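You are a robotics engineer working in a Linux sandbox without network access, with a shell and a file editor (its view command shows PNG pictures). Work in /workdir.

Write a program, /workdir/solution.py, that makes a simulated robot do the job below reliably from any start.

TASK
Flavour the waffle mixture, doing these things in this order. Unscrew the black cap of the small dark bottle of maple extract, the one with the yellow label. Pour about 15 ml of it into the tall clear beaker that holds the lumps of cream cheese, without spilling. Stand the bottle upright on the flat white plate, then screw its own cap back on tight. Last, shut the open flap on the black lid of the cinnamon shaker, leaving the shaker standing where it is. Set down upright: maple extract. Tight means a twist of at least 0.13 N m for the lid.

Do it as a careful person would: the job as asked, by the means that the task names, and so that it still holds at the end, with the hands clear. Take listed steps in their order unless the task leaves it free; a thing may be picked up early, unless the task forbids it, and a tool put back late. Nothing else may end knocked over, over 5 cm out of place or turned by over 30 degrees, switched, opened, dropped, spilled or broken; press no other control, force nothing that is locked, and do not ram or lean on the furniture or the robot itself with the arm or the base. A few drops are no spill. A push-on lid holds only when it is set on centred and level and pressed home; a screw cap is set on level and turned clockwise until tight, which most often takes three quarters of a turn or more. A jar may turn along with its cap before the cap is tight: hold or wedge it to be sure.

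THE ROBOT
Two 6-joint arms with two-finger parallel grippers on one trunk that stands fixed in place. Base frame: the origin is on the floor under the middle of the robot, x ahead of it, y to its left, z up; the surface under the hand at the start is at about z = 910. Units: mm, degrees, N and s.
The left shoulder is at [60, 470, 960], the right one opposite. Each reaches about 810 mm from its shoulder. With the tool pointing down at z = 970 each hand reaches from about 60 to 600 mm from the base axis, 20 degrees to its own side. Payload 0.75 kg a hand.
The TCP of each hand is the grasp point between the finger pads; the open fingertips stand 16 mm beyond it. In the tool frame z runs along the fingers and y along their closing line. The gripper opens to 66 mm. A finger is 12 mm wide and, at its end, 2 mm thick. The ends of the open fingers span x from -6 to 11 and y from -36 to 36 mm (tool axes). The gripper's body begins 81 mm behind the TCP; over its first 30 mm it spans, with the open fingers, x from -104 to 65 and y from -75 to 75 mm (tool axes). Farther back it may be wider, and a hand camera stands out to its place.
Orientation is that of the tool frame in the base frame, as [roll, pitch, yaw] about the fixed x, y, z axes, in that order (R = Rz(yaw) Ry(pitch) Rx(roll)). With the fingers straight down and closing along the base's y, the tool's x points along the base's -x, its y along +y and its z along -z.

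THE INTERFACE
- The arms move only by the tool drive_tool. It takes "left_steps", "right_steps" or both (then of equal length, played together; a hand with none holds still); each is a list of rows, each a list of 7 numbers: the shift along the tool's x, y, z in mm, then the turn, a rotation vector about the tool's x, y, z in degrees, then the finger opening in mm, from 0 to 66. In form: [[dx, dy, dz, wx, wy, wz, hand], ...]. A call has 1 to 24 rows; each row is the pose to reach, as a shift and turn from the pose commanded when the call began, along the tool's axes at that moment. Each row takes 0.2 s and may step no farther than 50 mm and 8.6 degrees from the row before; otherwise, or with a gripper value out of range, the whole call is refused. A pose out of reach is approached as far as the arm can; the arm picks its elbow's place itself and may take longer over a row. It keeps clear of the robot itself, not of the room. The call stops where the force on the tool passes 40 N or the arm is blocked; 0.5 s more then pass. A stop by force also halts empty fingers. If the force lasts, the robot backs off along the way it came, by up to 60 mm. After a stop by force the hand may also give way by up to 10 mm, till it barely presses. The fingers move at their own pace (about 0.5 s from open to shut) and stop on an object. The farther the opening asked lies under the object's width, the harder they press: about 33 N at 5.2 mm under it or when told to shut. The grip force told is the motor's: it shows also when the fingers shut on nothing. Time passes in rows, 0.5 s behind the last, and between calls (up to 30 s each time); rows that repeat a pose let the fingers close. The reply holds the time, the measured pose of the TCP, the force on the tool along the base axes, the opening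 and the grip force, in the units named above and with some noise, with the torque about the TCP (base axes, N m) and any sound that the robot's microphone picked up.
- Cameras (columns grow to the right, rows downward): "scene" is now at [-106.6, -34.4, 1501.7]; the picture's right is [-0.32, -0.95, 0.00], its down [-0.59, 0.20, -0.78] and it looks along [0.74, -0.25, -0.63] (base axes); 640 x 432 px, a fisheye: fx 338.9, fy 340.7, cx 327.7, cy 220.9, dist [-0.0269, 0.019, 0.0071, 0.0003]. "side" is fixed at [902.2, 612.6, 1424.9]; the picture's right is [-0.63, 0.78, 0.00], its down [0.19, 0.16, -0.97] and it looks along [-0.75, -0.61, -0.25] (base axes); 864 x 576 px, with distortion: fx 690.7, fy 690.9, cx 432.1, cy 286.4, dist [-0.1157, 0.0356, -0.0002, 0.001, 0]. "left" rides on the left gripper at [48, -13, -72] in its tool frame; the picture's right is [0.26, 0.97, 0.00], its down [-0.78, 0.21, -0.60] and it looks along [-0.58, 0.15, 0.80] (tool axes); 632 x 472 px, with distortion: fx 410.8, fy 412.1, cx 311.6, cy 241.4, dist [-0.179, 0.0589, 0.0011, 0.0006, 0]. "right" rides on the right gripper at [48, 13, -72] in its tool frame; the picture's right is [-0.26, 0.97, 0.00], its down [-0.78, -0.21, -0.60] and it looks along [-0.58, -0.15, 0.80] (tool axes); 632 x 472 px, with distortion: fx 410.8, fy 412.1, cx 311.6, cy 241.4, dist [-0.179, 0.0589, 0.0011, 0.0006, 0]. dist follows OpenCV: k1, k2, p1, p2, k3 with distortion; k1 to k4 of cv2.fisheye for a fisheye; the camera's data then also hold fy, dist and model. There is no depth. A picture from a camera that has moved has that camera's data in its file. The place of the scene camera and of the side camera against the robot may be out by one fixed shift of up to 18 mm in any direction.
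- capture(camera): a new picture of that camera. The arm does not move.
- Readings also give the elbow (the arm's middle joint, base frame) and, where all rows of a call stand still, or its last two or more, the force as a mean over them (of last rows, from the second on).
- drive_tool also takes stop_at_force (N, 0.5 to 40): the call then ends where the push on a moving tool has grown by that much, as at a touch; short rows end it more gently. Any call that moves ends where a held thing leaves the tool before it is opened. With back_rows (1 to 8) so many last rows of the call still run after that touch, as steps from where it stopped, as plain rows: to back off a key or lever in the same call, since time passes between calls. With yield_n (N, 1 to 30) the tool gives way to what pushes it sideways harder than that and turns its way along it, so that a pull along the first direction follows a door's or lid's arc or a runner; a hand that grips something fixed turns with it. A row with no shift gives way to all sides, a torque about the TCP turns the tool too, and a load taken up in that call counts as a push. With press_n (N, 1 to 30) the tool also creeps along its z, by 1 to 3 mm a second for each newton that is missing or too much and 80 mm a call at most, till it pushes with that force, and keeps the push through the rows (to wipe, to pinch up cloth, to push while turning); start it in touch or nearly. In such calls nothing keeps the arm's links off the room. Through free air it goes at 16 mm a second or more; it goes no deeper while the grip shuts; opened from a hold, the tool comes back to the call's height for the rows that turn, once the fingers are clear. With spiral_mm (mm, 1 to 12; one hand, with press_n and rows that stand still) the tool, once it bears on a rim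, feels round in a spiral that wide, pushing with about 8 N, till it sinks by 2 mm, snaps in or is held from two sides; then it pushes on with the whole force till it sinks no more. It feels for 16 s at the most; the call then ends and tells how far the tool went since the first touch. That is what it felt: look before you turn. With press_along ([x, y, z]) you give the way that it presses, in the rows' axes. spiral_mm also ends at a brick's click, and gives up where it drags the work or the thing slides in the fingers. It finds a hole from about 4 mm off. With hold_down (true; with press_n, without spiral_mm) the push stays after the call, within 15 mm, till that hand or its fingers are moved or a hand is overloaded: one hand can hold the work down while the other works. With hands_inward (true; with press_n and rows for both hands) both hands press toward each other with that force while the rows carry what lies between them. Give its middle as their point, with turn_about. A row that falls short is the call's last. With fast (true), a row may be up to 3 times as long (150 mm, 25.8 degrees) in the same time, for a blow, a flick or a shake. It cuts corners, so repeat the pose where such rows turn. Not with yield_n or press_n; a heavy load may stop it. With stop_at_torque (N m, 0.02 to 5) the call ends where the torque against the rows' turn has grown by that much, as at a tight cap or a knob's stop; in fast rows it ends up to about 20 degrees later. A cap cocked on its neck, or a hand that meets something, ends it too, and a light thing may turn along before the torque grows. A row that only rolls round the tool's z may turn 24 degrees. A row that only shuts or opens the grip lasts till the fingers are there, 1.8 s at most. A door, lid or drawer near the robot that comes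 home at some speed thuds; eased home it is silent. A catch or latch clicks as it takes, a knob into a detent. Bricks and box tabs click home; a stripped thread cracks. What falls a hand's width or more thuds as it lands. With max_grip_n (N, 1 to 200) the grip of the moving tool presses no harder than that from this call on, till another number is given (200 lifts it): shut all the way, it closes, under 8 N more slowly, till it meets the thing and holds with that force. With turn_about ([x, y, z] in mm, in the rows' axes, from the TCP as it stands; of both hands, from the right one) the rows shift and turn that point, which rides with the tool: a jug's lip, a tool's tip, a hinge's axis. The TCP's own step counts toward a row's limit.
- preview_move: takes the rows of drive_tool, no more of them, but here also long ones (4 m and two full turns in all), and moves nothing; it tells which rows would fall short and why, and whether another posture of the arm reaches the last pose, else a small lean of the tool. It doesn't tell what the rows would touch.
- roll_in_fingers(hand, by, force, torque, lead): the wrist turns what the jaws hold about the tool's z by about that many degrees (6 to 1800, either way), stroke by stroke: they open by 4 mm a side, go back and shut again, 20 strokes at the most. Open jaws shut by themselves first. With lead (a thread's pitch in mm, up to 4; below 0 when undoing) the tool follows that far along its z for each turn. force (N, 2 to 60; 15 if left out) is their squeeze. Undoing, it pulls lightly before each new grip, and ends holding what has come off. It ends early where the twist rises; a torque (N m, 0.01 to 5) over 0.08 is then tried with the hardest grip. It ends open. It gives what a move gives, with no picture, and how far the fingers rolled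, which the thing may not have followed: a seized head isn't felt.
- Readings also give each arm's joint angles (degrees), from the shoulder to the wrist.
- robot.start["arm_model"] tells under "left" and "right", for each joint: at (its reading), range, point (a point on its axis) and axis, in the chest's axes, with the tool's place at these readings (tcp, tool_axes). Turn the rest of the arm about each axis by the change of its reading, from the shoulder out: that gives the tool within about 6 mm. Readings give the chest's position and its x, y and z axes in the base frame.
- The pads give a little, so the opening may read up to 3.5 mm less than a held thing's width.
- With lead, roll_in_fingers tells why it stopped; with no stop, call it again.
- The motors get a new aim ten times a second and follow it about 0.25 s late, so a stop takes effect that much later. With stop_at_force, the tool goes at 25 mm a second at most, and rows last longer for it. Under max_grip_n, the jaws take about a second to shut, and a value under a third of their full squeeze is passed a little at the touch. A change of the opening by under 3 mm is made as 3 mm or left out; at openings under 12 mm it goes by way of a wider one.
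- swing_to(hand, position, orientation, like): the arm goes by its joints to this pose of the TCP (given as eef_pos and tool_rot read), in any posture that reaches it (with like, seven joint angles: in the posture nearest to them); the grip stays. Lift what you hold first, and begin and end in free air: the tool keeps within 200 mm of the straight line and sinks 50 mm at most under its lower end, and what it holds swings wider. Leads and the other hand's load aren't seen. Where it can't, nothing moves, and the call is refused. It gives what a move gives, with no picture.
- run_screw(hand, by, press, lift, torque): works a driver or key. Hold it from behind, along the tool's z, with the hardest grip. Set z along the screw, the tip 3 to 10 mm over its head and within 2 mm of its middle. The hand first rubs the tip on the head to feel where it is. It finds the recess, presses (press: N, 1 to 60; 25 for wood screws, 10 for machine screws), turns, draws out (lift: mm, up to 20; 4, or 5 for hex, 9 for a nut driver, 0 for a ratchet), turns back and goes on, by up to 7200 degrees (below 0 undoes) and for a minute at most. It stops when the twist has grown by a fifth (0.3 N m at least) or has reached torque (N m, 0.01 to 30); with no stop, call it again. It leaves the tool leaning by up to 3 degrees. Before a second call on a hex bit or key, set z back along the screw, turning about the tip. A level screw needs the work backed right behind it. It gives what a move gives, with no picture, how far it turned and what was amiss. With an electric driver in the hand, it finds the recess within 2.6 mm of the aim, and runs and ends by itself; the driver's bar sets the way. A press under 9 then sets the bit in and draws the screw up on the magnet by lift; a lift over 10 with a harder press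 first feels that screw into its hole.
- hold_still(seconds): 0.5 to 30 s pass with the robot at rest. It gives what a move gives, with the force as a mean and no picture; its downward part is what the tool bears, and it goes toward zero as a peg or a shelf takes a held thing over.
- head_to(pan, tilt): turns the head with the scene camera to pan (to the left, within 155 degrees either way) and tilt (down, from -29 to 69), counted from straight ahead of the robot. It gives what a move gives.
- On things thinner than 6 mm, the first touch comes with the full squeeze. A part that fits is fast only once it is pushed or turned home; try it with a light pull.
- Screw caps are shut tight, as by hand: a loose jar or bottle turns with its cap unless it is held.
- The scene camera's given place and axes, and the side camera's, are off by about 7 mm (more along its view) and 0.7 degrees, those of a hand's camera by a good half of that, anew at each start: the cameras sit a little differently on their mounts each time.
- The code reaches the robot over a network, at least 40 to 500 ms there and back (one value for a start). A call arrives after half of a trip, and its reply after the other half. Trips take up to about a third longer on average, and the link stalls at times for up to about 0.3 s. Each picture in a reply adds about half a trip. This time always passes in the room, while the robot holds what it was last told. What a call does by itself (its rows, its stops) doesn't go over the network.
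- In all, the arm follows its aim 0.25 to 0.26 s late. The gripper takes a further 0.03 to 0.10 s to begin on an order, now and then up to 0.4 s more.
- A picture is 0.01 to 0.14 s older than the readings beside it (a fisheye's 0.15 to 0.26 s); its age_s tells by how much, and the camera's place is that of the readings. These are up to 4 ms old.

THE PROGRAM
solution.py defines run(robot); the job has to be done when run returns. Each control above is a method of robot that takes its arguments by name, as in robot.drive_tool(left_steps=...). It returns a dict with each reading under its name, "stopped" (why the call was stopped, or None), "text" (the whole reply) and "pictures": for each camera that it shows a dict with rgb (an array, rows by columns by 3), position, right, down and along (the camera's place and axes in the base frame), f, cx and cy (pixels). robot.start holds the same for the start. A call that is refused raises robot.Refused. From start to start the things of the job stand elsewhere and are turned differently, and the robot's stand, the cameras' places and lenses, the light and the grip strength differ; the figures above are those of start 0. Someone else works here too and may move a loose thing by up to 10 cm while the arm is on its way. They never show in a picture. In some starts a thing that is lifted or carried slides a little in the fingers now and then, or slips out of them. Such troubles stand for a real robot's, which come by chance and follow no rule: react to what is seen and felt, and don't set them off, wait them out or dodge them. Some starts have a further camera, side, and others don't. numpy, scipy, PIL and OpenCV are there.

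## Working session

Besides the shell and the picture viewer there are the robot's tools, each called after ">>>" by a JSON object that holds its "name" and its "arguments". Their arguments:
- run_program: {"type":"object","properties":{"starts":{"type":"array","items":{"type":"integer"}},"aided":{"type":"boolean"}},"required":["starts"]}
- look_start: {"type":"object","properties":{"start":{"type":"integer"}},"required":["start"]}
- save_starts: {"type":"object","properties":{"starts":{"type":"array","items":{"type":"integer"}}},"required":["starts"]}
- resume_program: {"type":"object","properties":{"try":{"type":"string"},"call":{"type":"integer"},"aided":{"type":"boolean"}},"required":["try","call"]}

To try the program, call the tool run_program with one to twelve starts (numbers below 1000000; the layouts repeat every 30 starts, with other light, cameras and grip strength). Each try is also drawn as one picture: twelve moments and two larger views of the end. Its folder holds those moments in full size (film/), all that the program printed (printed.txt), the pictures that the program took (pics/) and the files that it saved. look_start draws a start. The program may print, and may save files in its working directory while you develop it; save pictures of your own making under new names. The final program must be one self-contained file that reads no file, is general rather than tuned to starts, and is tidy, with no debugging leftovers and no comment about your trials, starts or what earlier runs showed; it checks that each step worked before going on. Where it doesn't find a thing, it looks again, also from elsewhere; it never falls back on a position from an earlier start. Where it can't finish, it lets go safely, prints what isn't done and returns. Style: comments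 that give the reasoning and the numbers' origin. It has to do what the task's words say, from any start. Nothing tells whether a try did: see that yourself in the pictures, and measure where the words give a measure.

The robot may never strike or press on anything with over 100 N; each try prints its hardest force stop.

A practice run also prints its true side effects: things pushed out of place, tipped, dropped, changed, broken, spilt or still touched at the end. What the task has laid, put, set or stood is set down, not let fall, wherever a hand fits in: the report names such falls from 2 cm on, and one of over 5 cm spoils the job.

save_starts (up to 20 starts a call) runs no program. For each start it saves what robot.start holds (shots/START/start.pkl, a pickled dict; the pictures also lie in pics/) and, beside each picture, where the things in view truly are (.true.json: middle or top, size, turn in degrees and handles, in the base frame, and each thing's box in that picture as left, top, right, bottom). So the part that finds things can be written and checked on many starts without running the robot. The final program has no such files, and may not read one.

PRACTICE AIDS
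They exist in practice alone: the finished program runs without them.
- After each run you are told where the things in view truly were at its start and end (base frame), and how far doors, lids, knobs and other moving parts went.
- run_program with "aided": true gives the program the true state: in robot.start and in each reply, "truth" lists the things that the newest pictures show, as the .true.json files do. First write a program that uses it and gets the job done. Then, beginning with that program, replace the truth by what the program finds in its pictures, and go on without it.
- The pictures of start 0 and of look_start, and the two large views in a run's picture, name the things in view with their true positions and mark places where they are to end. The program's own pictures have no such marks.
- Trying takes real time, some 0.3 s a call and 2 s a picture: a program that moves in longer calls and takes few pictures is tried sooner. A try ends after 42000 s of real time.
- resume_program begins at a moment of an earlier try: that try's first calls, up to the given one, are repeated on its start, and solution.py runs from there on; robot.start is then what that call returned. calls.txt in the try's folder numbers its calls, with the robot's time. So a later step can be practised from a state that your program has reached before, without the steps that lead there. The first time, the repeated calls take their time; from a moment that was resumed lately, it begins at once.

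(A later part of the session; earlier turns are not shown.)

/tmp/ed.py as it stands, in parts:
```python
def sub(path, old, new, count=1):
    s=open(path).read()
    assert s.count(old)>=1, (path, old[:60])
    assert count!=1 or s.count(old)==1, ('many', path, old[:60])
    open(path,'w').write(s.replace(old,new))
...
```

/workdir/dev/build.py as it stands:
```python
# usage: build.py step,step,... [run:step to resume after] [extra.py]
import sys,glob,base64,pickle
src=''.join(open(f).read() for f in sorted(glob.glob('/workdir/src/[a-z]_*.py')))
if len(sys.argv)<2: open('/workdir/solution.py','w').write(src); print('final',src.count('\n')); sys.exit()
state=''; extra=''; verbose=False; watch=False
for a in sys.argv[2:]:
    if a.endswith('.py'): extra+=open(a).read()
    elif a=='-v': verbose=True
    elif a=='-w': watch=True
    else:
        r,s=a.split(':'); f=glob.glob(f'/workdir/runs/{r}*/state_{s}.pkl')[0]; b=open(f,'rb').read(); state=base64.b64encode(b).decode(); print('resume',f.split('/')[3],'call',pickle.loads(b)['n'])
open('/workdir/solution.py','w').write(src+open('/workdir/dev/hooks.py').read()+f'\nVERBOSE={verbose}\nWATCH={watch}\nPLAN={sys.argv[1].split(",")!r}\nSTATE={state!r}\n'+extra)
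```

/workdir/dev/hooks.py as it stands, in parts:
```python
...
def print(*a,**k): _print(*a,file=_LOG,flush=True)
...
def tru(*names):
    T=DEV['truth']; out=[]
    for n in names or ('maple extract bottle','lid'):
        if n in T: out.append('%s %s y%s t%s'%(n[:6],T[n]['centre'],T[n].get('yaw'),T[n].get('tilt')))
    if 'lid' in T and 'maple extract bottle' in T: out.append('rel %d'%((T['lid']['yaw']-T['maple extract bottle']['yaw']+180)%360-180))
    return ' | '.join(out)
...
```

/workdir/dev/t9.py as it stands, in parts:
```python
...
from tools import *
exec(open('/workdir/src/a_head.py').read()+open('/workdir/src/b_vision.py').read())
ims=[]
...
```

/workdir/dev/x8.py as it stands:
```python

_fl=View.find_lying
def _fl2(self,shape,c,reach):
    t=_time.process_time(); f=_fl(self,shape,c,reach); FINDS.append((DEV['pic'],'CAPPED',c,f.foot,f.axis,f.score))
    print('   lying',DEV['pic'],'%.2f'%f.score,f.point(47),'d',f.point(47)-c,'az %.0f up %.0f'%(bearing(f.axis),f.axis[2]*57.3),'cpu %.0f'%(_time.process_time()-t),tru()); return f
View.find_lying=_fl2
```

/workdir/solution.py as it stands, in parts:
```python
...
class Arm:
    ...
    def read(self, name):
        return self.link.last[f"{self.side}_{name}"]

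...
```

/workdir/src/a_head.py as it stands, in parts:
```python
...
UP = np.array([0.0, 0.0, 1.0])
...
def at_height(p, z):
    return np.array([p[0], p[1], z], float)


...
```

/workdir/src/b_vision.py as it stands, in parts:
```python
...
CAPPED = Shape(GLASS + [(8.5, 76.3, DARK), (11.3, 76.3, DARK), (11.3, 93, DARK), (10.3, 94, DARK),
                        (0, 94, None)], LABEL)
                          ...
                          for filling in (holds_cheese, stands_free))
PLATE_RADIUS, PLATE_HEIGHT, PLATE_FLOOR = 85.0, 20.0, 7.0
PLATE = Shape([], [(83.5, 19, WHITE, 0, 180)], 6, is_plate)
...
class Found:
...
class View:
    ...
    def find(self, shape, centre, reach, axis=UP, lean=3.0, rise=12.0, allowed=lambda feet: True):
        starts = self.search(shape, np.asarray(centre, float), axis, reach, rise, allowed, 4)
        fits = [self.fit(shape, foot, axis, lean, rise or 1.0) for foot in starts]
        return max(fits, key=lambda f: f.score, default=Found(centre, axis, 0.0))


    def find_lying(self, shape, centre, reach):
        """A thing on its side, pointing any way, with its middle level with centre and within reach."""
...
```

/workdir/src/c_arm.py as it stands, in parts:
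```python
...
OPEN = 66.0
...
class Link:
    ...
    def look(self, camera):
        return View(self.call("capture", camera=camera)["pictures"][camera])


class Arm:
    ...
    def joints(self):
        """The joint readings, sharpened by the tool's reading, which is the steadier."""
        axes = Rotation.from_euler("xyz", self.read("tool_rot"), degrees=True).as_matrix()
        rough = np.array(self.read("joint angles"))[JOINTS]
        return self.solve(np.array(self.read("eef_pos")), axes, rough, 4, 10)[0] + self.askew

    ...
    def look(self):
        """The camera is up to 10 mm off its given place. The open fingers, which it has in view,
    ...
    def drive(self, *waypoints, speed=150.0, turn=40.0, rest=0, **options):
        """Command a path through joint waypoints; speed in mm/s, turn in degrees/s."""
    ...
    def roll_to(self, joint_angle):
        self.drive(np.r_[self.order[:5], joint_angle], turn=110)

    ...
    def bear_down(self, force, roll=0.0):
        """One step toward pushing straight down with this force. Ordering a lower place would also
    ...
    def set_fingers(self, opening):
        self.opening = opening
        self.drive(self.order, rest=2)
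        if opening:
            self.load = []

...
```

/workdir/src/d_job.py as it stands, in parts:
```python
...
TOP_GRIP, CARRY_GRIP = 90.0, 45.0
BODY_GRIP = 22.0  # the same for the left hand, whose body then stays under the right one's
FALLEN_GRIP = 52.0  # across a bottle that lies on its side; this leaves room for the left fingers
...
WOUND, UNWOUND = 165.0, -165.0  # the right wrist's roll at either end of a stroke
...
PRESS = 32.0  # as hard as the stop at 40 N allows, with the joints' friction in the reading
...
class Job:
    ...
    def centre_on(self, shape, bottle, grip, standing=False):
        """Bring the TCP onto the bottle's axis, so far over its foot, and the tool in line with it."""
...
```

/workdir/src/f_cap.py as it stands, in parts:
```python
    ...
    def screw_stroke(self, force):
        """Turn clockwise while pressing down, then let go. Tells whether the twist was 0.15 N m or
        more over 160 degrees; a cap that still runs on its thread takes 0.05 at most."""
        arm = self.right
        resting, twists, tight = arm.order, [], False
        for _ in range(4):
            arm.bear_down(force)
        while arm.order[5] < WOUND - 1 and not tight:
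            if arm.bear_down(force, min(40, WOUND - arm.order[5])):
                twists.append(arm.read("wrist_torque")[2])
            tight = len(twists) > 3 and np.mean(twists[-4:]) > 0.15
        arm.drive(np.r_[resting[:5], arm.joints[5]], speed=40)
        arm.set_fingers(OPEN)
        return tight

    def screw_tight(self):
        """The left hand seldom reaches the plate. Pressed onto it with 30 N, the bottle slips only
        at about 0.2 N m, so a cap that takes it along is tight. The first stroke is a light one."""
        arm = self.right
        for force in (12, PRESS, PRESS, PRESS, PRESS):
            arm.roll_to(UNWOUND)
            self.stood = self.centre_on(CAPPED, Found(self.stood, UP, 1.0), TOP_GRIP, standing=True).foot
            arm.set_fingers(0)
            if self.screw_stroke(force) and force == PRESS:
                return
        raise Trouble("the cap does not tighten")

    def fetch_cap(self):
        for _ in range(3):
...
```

```bash
cd /workdir; grep -E "bear|fingers|find" runs/056_start74/log.txt | cut -c1-120 | awk 'NR%2==1' | head -30; cat > dev/x10.py <<'EOF'

def more(job):
    a=job.right
    for arm in (job.left,job.right): arm.order=arm.joints; arm.load=[]; arm.opening=OPEN
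    job.stood=at_height(a.tcp,918)
    job.link.look('scene'); print('at start',tru())
    for k,(force,step,end) in enumerate(((12,40,WOUND),(PRESS,40,WOUND),(PRESS,10,-105))):
        a.roll_to(UNWOUND)
        job.stood=job.centre_on(CAPPED,Found(job.stood,UP,1.0),98,standing=True).foot
        a.set_fingers(0); resting=a.order
        for _ in range(4): a.bear_down(force)
        while a.order[5]<end-1:
            a.bear_down(force,min(step,end-a.order[5])); job.link.look('scene'); print('        ',tru())
        a.drive(np.r_[resting[:5],a.joints[5]],speed=40); a.set_fingers(OPEN)
        job.link.look('scene'); print('after stroke',tru())
EOF
python3 dev/build.py more 052_start74:park_cap dev/x4.py dev/x10.py; sed -n 255,259p runs/055_start74/calls.txt
```

```text
   find (141, 'right') CAPPED 0.47 [ 383.9 -333.7  918.2] d [-3.8  0.3  0.2] lean [ 0.9 -1. ]
   fingers 0 147 right [ 388.4 -339.2 1005.8] q [  21.9    0.2  100.2   -0.3   80.2 -164.5] lead [ 0.2 -0.   0.7  0.1 -0
   bear 149 32.0 F [6.1, 3.9, 19.3] T -0.02 [ 388.5 -339.4 1005.3] q6 -165 lean [-0.5 -0.4] 
   bear 151 32.0 F [4.1, 0.6, 24.3] T 0.05 [ 388.3 -339.5 1005.1] q6 -165 lean [-0.6 -0.3] 
   bear 154 32.0 F [8.4, 2.9, 32.8] T 0.11 [ 387.4 -339.8 1004.4] q6 -125 lean [-0.6 -0.4] 
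   bear 158 32.0 F [3.6, 1.1, 31.6] T 0.17 [ 386.7 -339.5 1004. ] q6 -85 lean [-0.8 -0.3] 
   bear 162 32.0 F [1.4, 0.1, 26.7] T 0.29 [ 386.1 -338.9 1003.5] q6 -45 lean [-0.7 -0.4] 
   bear 166 32.0 F [2.0, 1.6, 32.6] T 0.34 [ 386.3 -339.4 1003.3] q6 -6 lean [-0.6 -0.3] 
   bear 170 32.0 F [3.9, 1.8, 33.8] T 0.31 [ 386.  -339.5 1003.3] q6 34 lean [-0.8 -0.4] 
   bear 174 32.0 F [-5.8, -1.3, 29.5] T 0.26 [ 385.  -337.8 1003.2] q6 74 lean [-1.  -0.1] 
   bear 178 32.0 F [4.3, 3.3, 33.7] T 0.28 [ 384.8 -336.8 1003.2] q6 115 lean [-1.  -0.1] 
   bear 182 32.0 F [5.5, 4.1, 34.7] T 0.32 [ 385.3 -337.7 1003.3] q6 154 lean [-0.8 -0.3] 
   fingers 66 187 right [ 386.3 -339.8 1004. ] q [ 21.8   0.1 100.7  -0.1  80.2 163.4] lead [ 0.2  0.1  0.2 -0.  -0.4  0
   find (195, 'right') CAPPED 0.46 [ 384.9 -340.4  918.4] d [-0.1  0.2  0.4] lean [-0.1 -0.1]
   bear 197 32.0 F [2.0, 1.8, 12.5] T 0.0 [ 383.2 -341.  1007.3] q6 -165 lean [-0.1 -0.2] 
   bear 199 32.0 F [11.9, 5.0, 30.9] T 0.04 [ 383.2 -341.1 1006.8] q6 -165 lean [-0.1  0. ] 
   bear 201 32.0 F [2.8, 1.5, 28.0] T 0.05 [ 382.8 -341.  1006.5] q6 -146 lean [-0.1 -0.1] 
   bear 205 32.0 F [0.2, -1.4, 31.1] T 0.3 [ 381.2 -341.4 1004.9] q6 -106 lean [-0.5 -0.1] 
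   bear 209 32.0 F [-4.6, -3.4, 25.7] T 0.22 [ 380.4 -340.8 1004.4] q6 -66 lean [-0.7 -0.1] 
   bear 213 32.0 F [-2.3, -0.2, 28.0] T 0.28 [ 380.8 -340.8 1003.9] q6 -26 lean [-0.6 -0.1] 
   bear 217 32.0 F [4.2, 1.2, 36.1] T 0.38 [ 381.  -341.4 1003.8] q6 13 lean [-0.6 -0.3] 
   bear 221 32.0 F [1.3, -0.3, 33.7] T 0.29 [ 380.4 -340.9 1003.7] q6 54 lean [-0.7 -0.1] 
   bear 225 32.0 F [3.0, 2.2, 32.4] T 0.29 [ 379.6 -339.2 1003.6] q6 94 lean [-0.8 -0. ] 
   bear 229 32.0 F [0.5, 2.8, 29.9] T 0.27 [ 379.7 -338.6 1003.5] q6 133 lean [-0.8  0.1] 
   bear 233 32.0 F [-2.1, 0.1, 29.1] T 0.3 [ 380.  -339.6 1003.8] q6 164 lean [-0.7 -0.1] 
resume 052_start74 call 138
255 533.9 s drive_tool
256 535.1 s drive_tool
257 537.2 s drive_tool
258 538.4 s drive_tool
259 538.9 s capture
```

>>> {"name": "resume_program", "arguments": {"try": "055_start74", "call": 257, "aided": true}}

```text
start 74: the program ran to its end; ended at 670 s after 92 calls; force stops 0; side effects: none; picture: runs/057_start74/film.png
truly, at the start (base frame, mm): maple extract bottle middle [419.0, -144.0, 955.0], turned -23.0 degrees; mixing beaker middle [382.0, 33.0, 1005.0], turned -138.0 degrees; side plate middle [400.0, -334.0, 920.0], turned -30.0 degrees; cinnamon shaker flap middle [429.0, 180.0, 1055.0], turned to 88.0 degrees (shut 0.0, open 110.0); cinnamon shaker cap middle [430.0, 180.0, 1029.0], turned -90.0 degrees; tongs middle [564.0, -431.0, 925.0], turned -90.0 degrees; cinnamon shaker middle [430.0, 180.0, 972.0], turned -90.0 degrees; lid middle [419.0, -144.0, 995.0], turned -23.0 degrees; cereal bowl middle [614.0, 377.0, 962.0], turned -90.0 degrees; stick blender middle [625.0, -341.0, 940.0], turned -90.0 degrees; blender button middle [625.0, -232.0, 969.0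], slid to -0.0 (shut 0.0, open 3.0)
truly, at the end (base frame, mm): maple extract bottle middle [391.0, -330.0, 962.0], turned 43.0 degrees; mixing beaker middle [382.0, 33.0, 1005.0], turned -138.0 degrees; side plate middle [400.0, -334.0, 920.0], turned -30.0 degrees; cinnamon shaker flap middle [429.0, 180.0, 1055.0], turned to 88.0 degrees (shut 0.0, open 110.0); lid middle [391.0, -330.0, 1002.0], turned 92.0 degrees; tongs middle [564.0, -431.0, 925.0], turned -90.0 degrees; stick blender middle [625.0, -341.0, 940.0], turned -90.0 degrees; blender button middle [625.0, -232.0, 969.0], slid to -0.0 (shut 0.0, open 3.0); left gadget drawer middle [497.0, -293.0, 758.0], slid to 0.0 (shut 0.0, open 360.0); cinnamon shaker cap middle [430.0, 180.0, 1029.0], turned -90.0 degrees; sweetener bottle cap middle [568.0, -15.0, 917.0], turned -90.0 degrees; cream cheese lump middle [385.0, 36.0, 939.0]; cinnamon shaker middle [430.0, 180.0, 972.0], turned -90.0 degrees; cream cheese slice middle [373.0, 44.0, 971.0]; blender cord middle [745.0, -213.0, 931.0]; cereal bowl middle [614.0, 377.0, 962.0], turned -90.0 degrees
truly, parts that move: cinnamon shaker flap turns from 0 (shut) to 110 (open) degrees: 88 at the start, 88 to 88 on the way, 88 at the end; blender button slides from 0 (shut) to 3 (open) mm: -0 at the start, -0 to -0 on the way, -0 at the end; left gadget drawer slides from 0 (shut) to 360 (open) mm: 0 at the start, 0 to 0 on the way, 0 at the end; right gadget drawer slides from 0 (shut) to 360 (open) mm: 0 at the start, 0 to 0 on the way, 0 at the end; cutlery drawer slides from 0 (shut) to 360 (open) mm: 0 at the start, 0 to 0 on the way, 0 at the end
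```

```bash
cd /workdir; cat > dev/scr.sh <<'EOF'
#!/bin/bash
grep -v find $1/log.txt | awk '/bear/{if(b)print b; b=substr($0,1,86); next} /^ +maple/{sub(/^ +/,""); y=$0; sub(/.*rel/,"rel",y); split($0,p," y"); split(p[2],q," "); print b, "| bottle",q[1], y; b=""; next} {if(b)print b; b=""; print}' | cut -c1-150
EOF
chmod +x dev/scr.sh; dev/scr.sh runs/057_start74
```

```text
at start maple  [393.0, -332.0, 962.0] y126.0 t0 | lid [393.0, -332.0, 1005.0] y81.0 t0 | rel -45
   centred CAPPED calls 14 moved [ 0.1 -3.3  5.2] miss [ 0.3  0.4 -0.8] lean [ 0.3 -0.5] sc 0.39
   fingers 0 155 right [ 388.5 -339.4 1017.8] q [  21.6   -0.8   99.1    0.1   81.4 -164.8] lead [ 0.1 -0.   0.1  0.1  0.1 -0.3] gap 21.8 F [0.7, -1.2
   bear 156 12 F [-0.9, -0.3, 9.0] T -0.02 [ 388.5 -339.4 1017.7] q6 -165 lean [0.3 0.
   bear 157 12 F [-8.2, -2.7, 4.8] T -0.03 [ 388.4 -339.4 1017.5] q6 -165 lean [0.2 0.
   bear 158 12 F [6.5, 3.3, 21.3] T 0.04 [ 388.4 -339.5 1017.4] q6 -165 lean [0.2 0.2]
   bear 159 12 F [0.6, 0.6, 12.9] T 0.03 [ 388.3 -339.5 1017.5] q6 -165 lean [0.2 0.2]
   bear 160 12 F [-3.1, -2.3, 8.6] T 0.06 [ 388.5 -339.7 1017.1] q6 -126 lean [0.2 0.  | bottle 126.0 rel -85
   bear 162 12 F [-1.3, -0.9, 11.7] T 0.09 [ 388.4 -339.9 1016.6] q6 -86 lean [0.1 0.  | bottle 124.0 rel -122
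   bear 164 12 F [-1.6, -1.6, 10.3] T 0.08 [ 388.3 -339.9 1016.3] q6 -45 lean [ 0.1 -0 | bottle 123.0 rel -161
   bear 166 12 F [0.0, -0.6, 15.3] T 0.09 [ 388.4 -339.6 1015.8] q6 -6 lean [0.  0.1]  | bottle 122.0 rel 160
   bear 168 12 F [-1.4, -0.5, 9.4] T 0.01 [ 388.4 -339.6 1015.5] q6 34 lean [0. 0.]  | bottle 121.0 rel 121
   bear 170 12 F [-1.4, -1.6, 8.7] T 0.07 [ 388.3 -339.5 1015. ] q6 74 lean [-0.1  0.1 | bottle 120.0 rel 82
   bear 172 12 F [2.9, -0.6, 12.7] T 0.11 [ 388.9 -341.1 1014.6] q6 114 lean [-0.1 -0. | bottle 96.0 rel 66
   bear 174 12 F [4.8, 0.4, 14.3] T 0.12 [ 388.3 -340.4 1014.5] q6 154 lean [-0.2 -0.1 | bottle 58.0 rel 64
   bear 176 12 F [-2.6, -3.2, 5.4] T 0.14 [ 388.1 -340.  1014.5] q6 164 lean [-0.2  0. | bottle 49.0 rel 63
   fingers 66 179 right [ 387.8 -339.7 1015.2] q [ 21.6  -0.5  99.2   0.2  81.6 164.7] lead [ 0.2 -0.4 -0.  -0.1 -0.1 -0.2] gap 66.0 F [-10.1, -3.8, -
after stroke maple  [393.0, -333.0, 962.0] y49.0 t0 | lid [393.0, -333.0, 1002.0] y112.0 t0 | rel 63
   centred CAPPED calls 1 moved [ 1.3  0.1 -0. ] miss [-0.2  1.4 -0.5] lean [ 0.1 -0.2] sc 0.50
   fingers 0 183 right [ 390.1 -338.2 1015.5] q [  21.7   -0.4   99.     0.1   81.  -164.8] lead [ 0.1 -0.5  0.1 -0.1  0.1 -0.2] gap 21.9 F [5.5, 1.4,
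   bear 184 32.0 F [6.7, 2.1, 9.8] T -0.02 [ 390.1 -338.3 1015.4] q6 -165 lean [0.3 0.
   bear 185 32.0 F [5.8, 0.3, 14.5] T 0.02 [ 390.  -338.3 1015.2] q6 -165 lean [0.3 0.
   bear 186 32.0 F [6.2, 2.0, 19.0] T 0.0 [ 390.  -338.9 1015.1] q6 -165 lean [0.3 0.2
   bear 187 32.0 F [6.8, 2.1, 28.4] T 0.05 [ 389.9 -339.4 1014.7] q6 -165 lean [0.3 0.
   bear 188 32.0 F [7.7, 2.1, 32.1] T 0.31 [ 389.7 -339.8 1014.1] q6 -126 lean [ 0.1 - | bottle 21.0 rel 52
   bear 190 32.0 F [2.4, -0.6, 28.3] T 0.32 [ 389.2 -339.7 1013.9] q6 -86 lean [0.1 0. | bottle -17.0 rel 50
   bear 192 32.0 F [0.7, -0.9, 29.2] T 0.24 [ 388.9 -339.8 1013.7] q6 -46 lean [ 0.1 - | bottle -56.0 rel 50
   bear 194 32.0 F [10.6, 2.3, 38.1] T 0.28 [ 387.6 -339.6 1012.5] q6 -6 lean [-0.1 -0 | bottle -93.0 rel 50
   bear 196 32.0 F [1.4, -0.3, 27.1] T 0.24 [ 387.  -339.4 1012.2] q6 34 lean [-0.2 -0 | bottle -133.0 rel 50
   bear 198 32.0 F [0.9, 0.8, 30.1] T 0.29 [ 386.6 -339.9 1012.1] q6 74 lean [-0.4 -0. | bottle -173.0 rel 50
   bear 200 32.0 F [3.6, 0.5, 34.1] T 0.27 [ 386.4 -339.9 1011.7] q6 114 lean [-0.4 -0 | bottle 147.0 rel 50
   bear 202 32.0 F [4.2, 1.6, 33.1] T 0.26 [ 386.2 -339.1 1011.7] q6 154 lean [-0.5 -0 | bottle 108.0 rel 49
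   bear 204 32.0 F [3.1, 2.4, 32.1] T 0.3 [ 386.3 -339.5 1011.6] q6 164 lean [-0.5 -0. | bottle 99.0 rel 49
   fingers 66 207 right [ 387.4 -337.9 1013.4] q [ 21.9  -0.5  99.5   0.2  81.  163.8] lead [-0.1 -0.3 -0.4 -0.2  0.1 -0.2] gap 66.0 F [-8.4, -1.8, -4
after stroke maple  [391.0, -333.0, 962.0] y98.0 t0 | lid [391.0, -333.0, 1002.0] y147.0 t0 | rel 49
   centred CAPPED calls 1 moved [-0. -0. -0.] miss [-1.3  0.7 -1.6] lean [-0.1 -0. ] sc 0.49
   fingers 0 211 right [ 389.  -338.7 1014.5] q [  21.7   -0.4   99.2   -0.    81.1 -164.7] lead [ 0.  -0.4 -0.1  0.   0.1 -0.3] gap 21.8 F [-3.1, -0.
   bear 212 32.0 F [-6.6, -2.3, 0.6] T -0.08 [ 389.2 -338.9 1014.4] q6 -165 lean [ 0.1
   bear 213 32.0 F [-1.3, 0.0, 12.4] T 0.02 [ 389.3 -339.1 1014.2] q6 -165 lean [ 0.1 
   bear 214 32.0 F [9.6, 2.5, 25.0] T 0.03 [ 389.3 -339.  1013.8] q6 -165 lean [0.1 0.
   bear 215 32.0 F [8.6, 3.1, 29.1] T 0.03 [ 389.2 -339.1 1013.6] q6 -165 lean [0.1 0.
   bear 216 32.0 F [4.6, 0.9, 27.5] T 0.29 [ 388.9 -339.4 1013.6] q6 -156 lean [ 0.1 - | bottle 89.0 rel 49
   bear 218 32.0 F [8.0, 1.7, 32.6] T 0.27 [ 388.2 -340.  1013.6] q6 -146 lean [-0.  - | bottle 79.0 rel 50
   bear 220 32.0 F [0.6, -1.8, 29.8] T 0.25 [ 387.8 -340.1 1013.2] q6 -136 lean [-0.1  | bottle 70.0 rel 49
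   bear 222 32.0 F [6.9, 0.3, 34.9] T 0.29 [ 387.7 -340.1 1013.1] q6 -126 lean [-0.2 - | bottle 60.0 rel 49
   bear 224 32.0 F [-1.2, -0.6, 24.6] T 0.21 [ 387.2 -340.4 1012.7] q6 -116 lean [-0.3 | bottle 51.0 rel 50
   bear 226 32.0 F [0.5, -2.3, 31.6] T 0.24 [ 386.8 -340.4 1012.2] q6 -106 lean [-0.4  | bottle 43.0 rel 49
   fingers 66 229 right [ 388.8 -339.3 1015.1] q [  21.7   -0.3   99.    -0.1   81.4 -105.4] lead [ 0.  -0.5  0.1  0.1 -0.3 -0.4] gap 65.8 F [-4.3, -2
after stroke maple  [391.0, -330.0, 962.0] y43.0 t0 | lid [391.0, -330.0, 1002.0] y92.0 t0 | rel 49
== more call 230 t 668.6 real 226 maple  [391.0, -330.0, 962.0] y43.0 t0 | lid [391.0, -330.0, 1002.0] y92.0 t0 | rel 49
```

```bash
cd /workdir; cat /tmp/ed.py; cat > /tmp/e1.py <<'EOF'
exec(open('/tmp/ed.py').read())
sub('src/d_job.py','''BODY_GRIP = 22.0''','''# Pressed down and turned, the fingers creep along the cap by 4 mm. From here they don't reach the
# shoulder, where they would turn the bottle itself and a loose cap would feel tight.
SCREW_GRIP = 98.0
BODY_GRIP = 22.0''')
sub('src/f_cap.py','''        """The left hand seldom reaches the plate. Pressed onto it with 30 N, the bottle slips only
        at about 0.2 N m, so a cap that takes it along is tight. The first stroke is a light one."""
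        arm = self.right
        for force in (12, PRESS, PRESS, PRESS, PRESS):
            arm.roll_to(UNWOUND)
            self.stood = self.centre_on(CAPPED, Found(self.stood, UP, 1.0), TOP_GRIP, standing=True).foot
            arm.set_fingers(0)
            if self.screw_stroke(force) and force == PRESS:
                return
''','''        """The left hand seldom reaches the plate. Pressed onto it with 30 N, the bottle slips only
        at about 0.2 N m, so a cap that takes it along in two fresh grips running is tight. A light
        stroke first runs the cap down its thread."""
        arm, proofs = self.right, 0
        for force in [12] + 6 * [PRESS]:
            arm.roll_to(UNWOUND)
            self.stood = self.centre_on(CAPPED, Found(self.stood, UP, 1.0), SCREW_GRIP, standing=True).foot
            arm.set_fingers(0)
            proofs = proofs + 1 if self.screw_stroke(force) and force == PRESS else 0
            if proofs == 2:
                return
''')
sub('src/f_cap.py','''Tells whether the twist was 0.15 N m or
        more over 160 degrees; a cap that still runs on its thread takes 0.05 at most."""''','''Tells whether the twist read 0.17 N m or
        more over 160 degrees; with a cap that still runs, it reads 0.08, mostly the wrist's friction."""''')
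sub('src/f_cap.py','np.mean(twists[-4:]) > 0.15','np.mean(twists[-4:]) > 0.17')
sub('src/b_vision.py','PLATE_RADIUS, PLATE_HEIGHT, PLATE_FLOOR = 85.0, 20.0, 7.0','PLATE_FLOOR = 7.0')
sub('src/b_vision.py','''Found(centre, axis, 0.0))


    def find_lying''','''Found(centre, axis, 0.0))

    def find_lying''')
EOF
python3 /tmp/e1.py; grep -n "PLATE_RADIUS\|PLATE_HEIGHT" src/*.py dev/x4.py dev/hooks.py
python3 - <<'EOF'
import re
s=open('/workdir/dev/sum.py').read()
s=s.replace("    last=[l","""    rel={l.split()[1]:int(l.split()[-1]) for l in L if l.startswith('==') and ' rel ' in l}
    if 'fetch_cap' in rel and 'screw_tight' in rel: out.append('TURN %d'%((rel['fetch_cap']-rel['screw_tight'])%360))
    last=[l""")
open('/workdir/dev/sum.py','w').write(s)
EOF
python3 dev/build.py fetch_bottle,hand_to_left,unscrew,park_cap,pour,stand_on_plate,fetch_cap,screw_tight,finish,shut_flap dev/x4.py dev/x8.py; python3 -c "import ast;ast.parse(open('solution.py').read())"
```

```text
def sub(path, old, new, count=1):
    s=open(path).read()
    assert s.count(old)>=1, (path, old[:60])
    assert count!=1 or s.count(old)==1, ('many', path, old[:60])
    open(path,'w').write(s.replace(old,new))
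def between(path, a, b, new):
    s=open(path).read(); i=s.index(a); j=s.index(b,i+1) if b else len(s)
    open(path,'w').write(s[:i]+new+s[j:])
```

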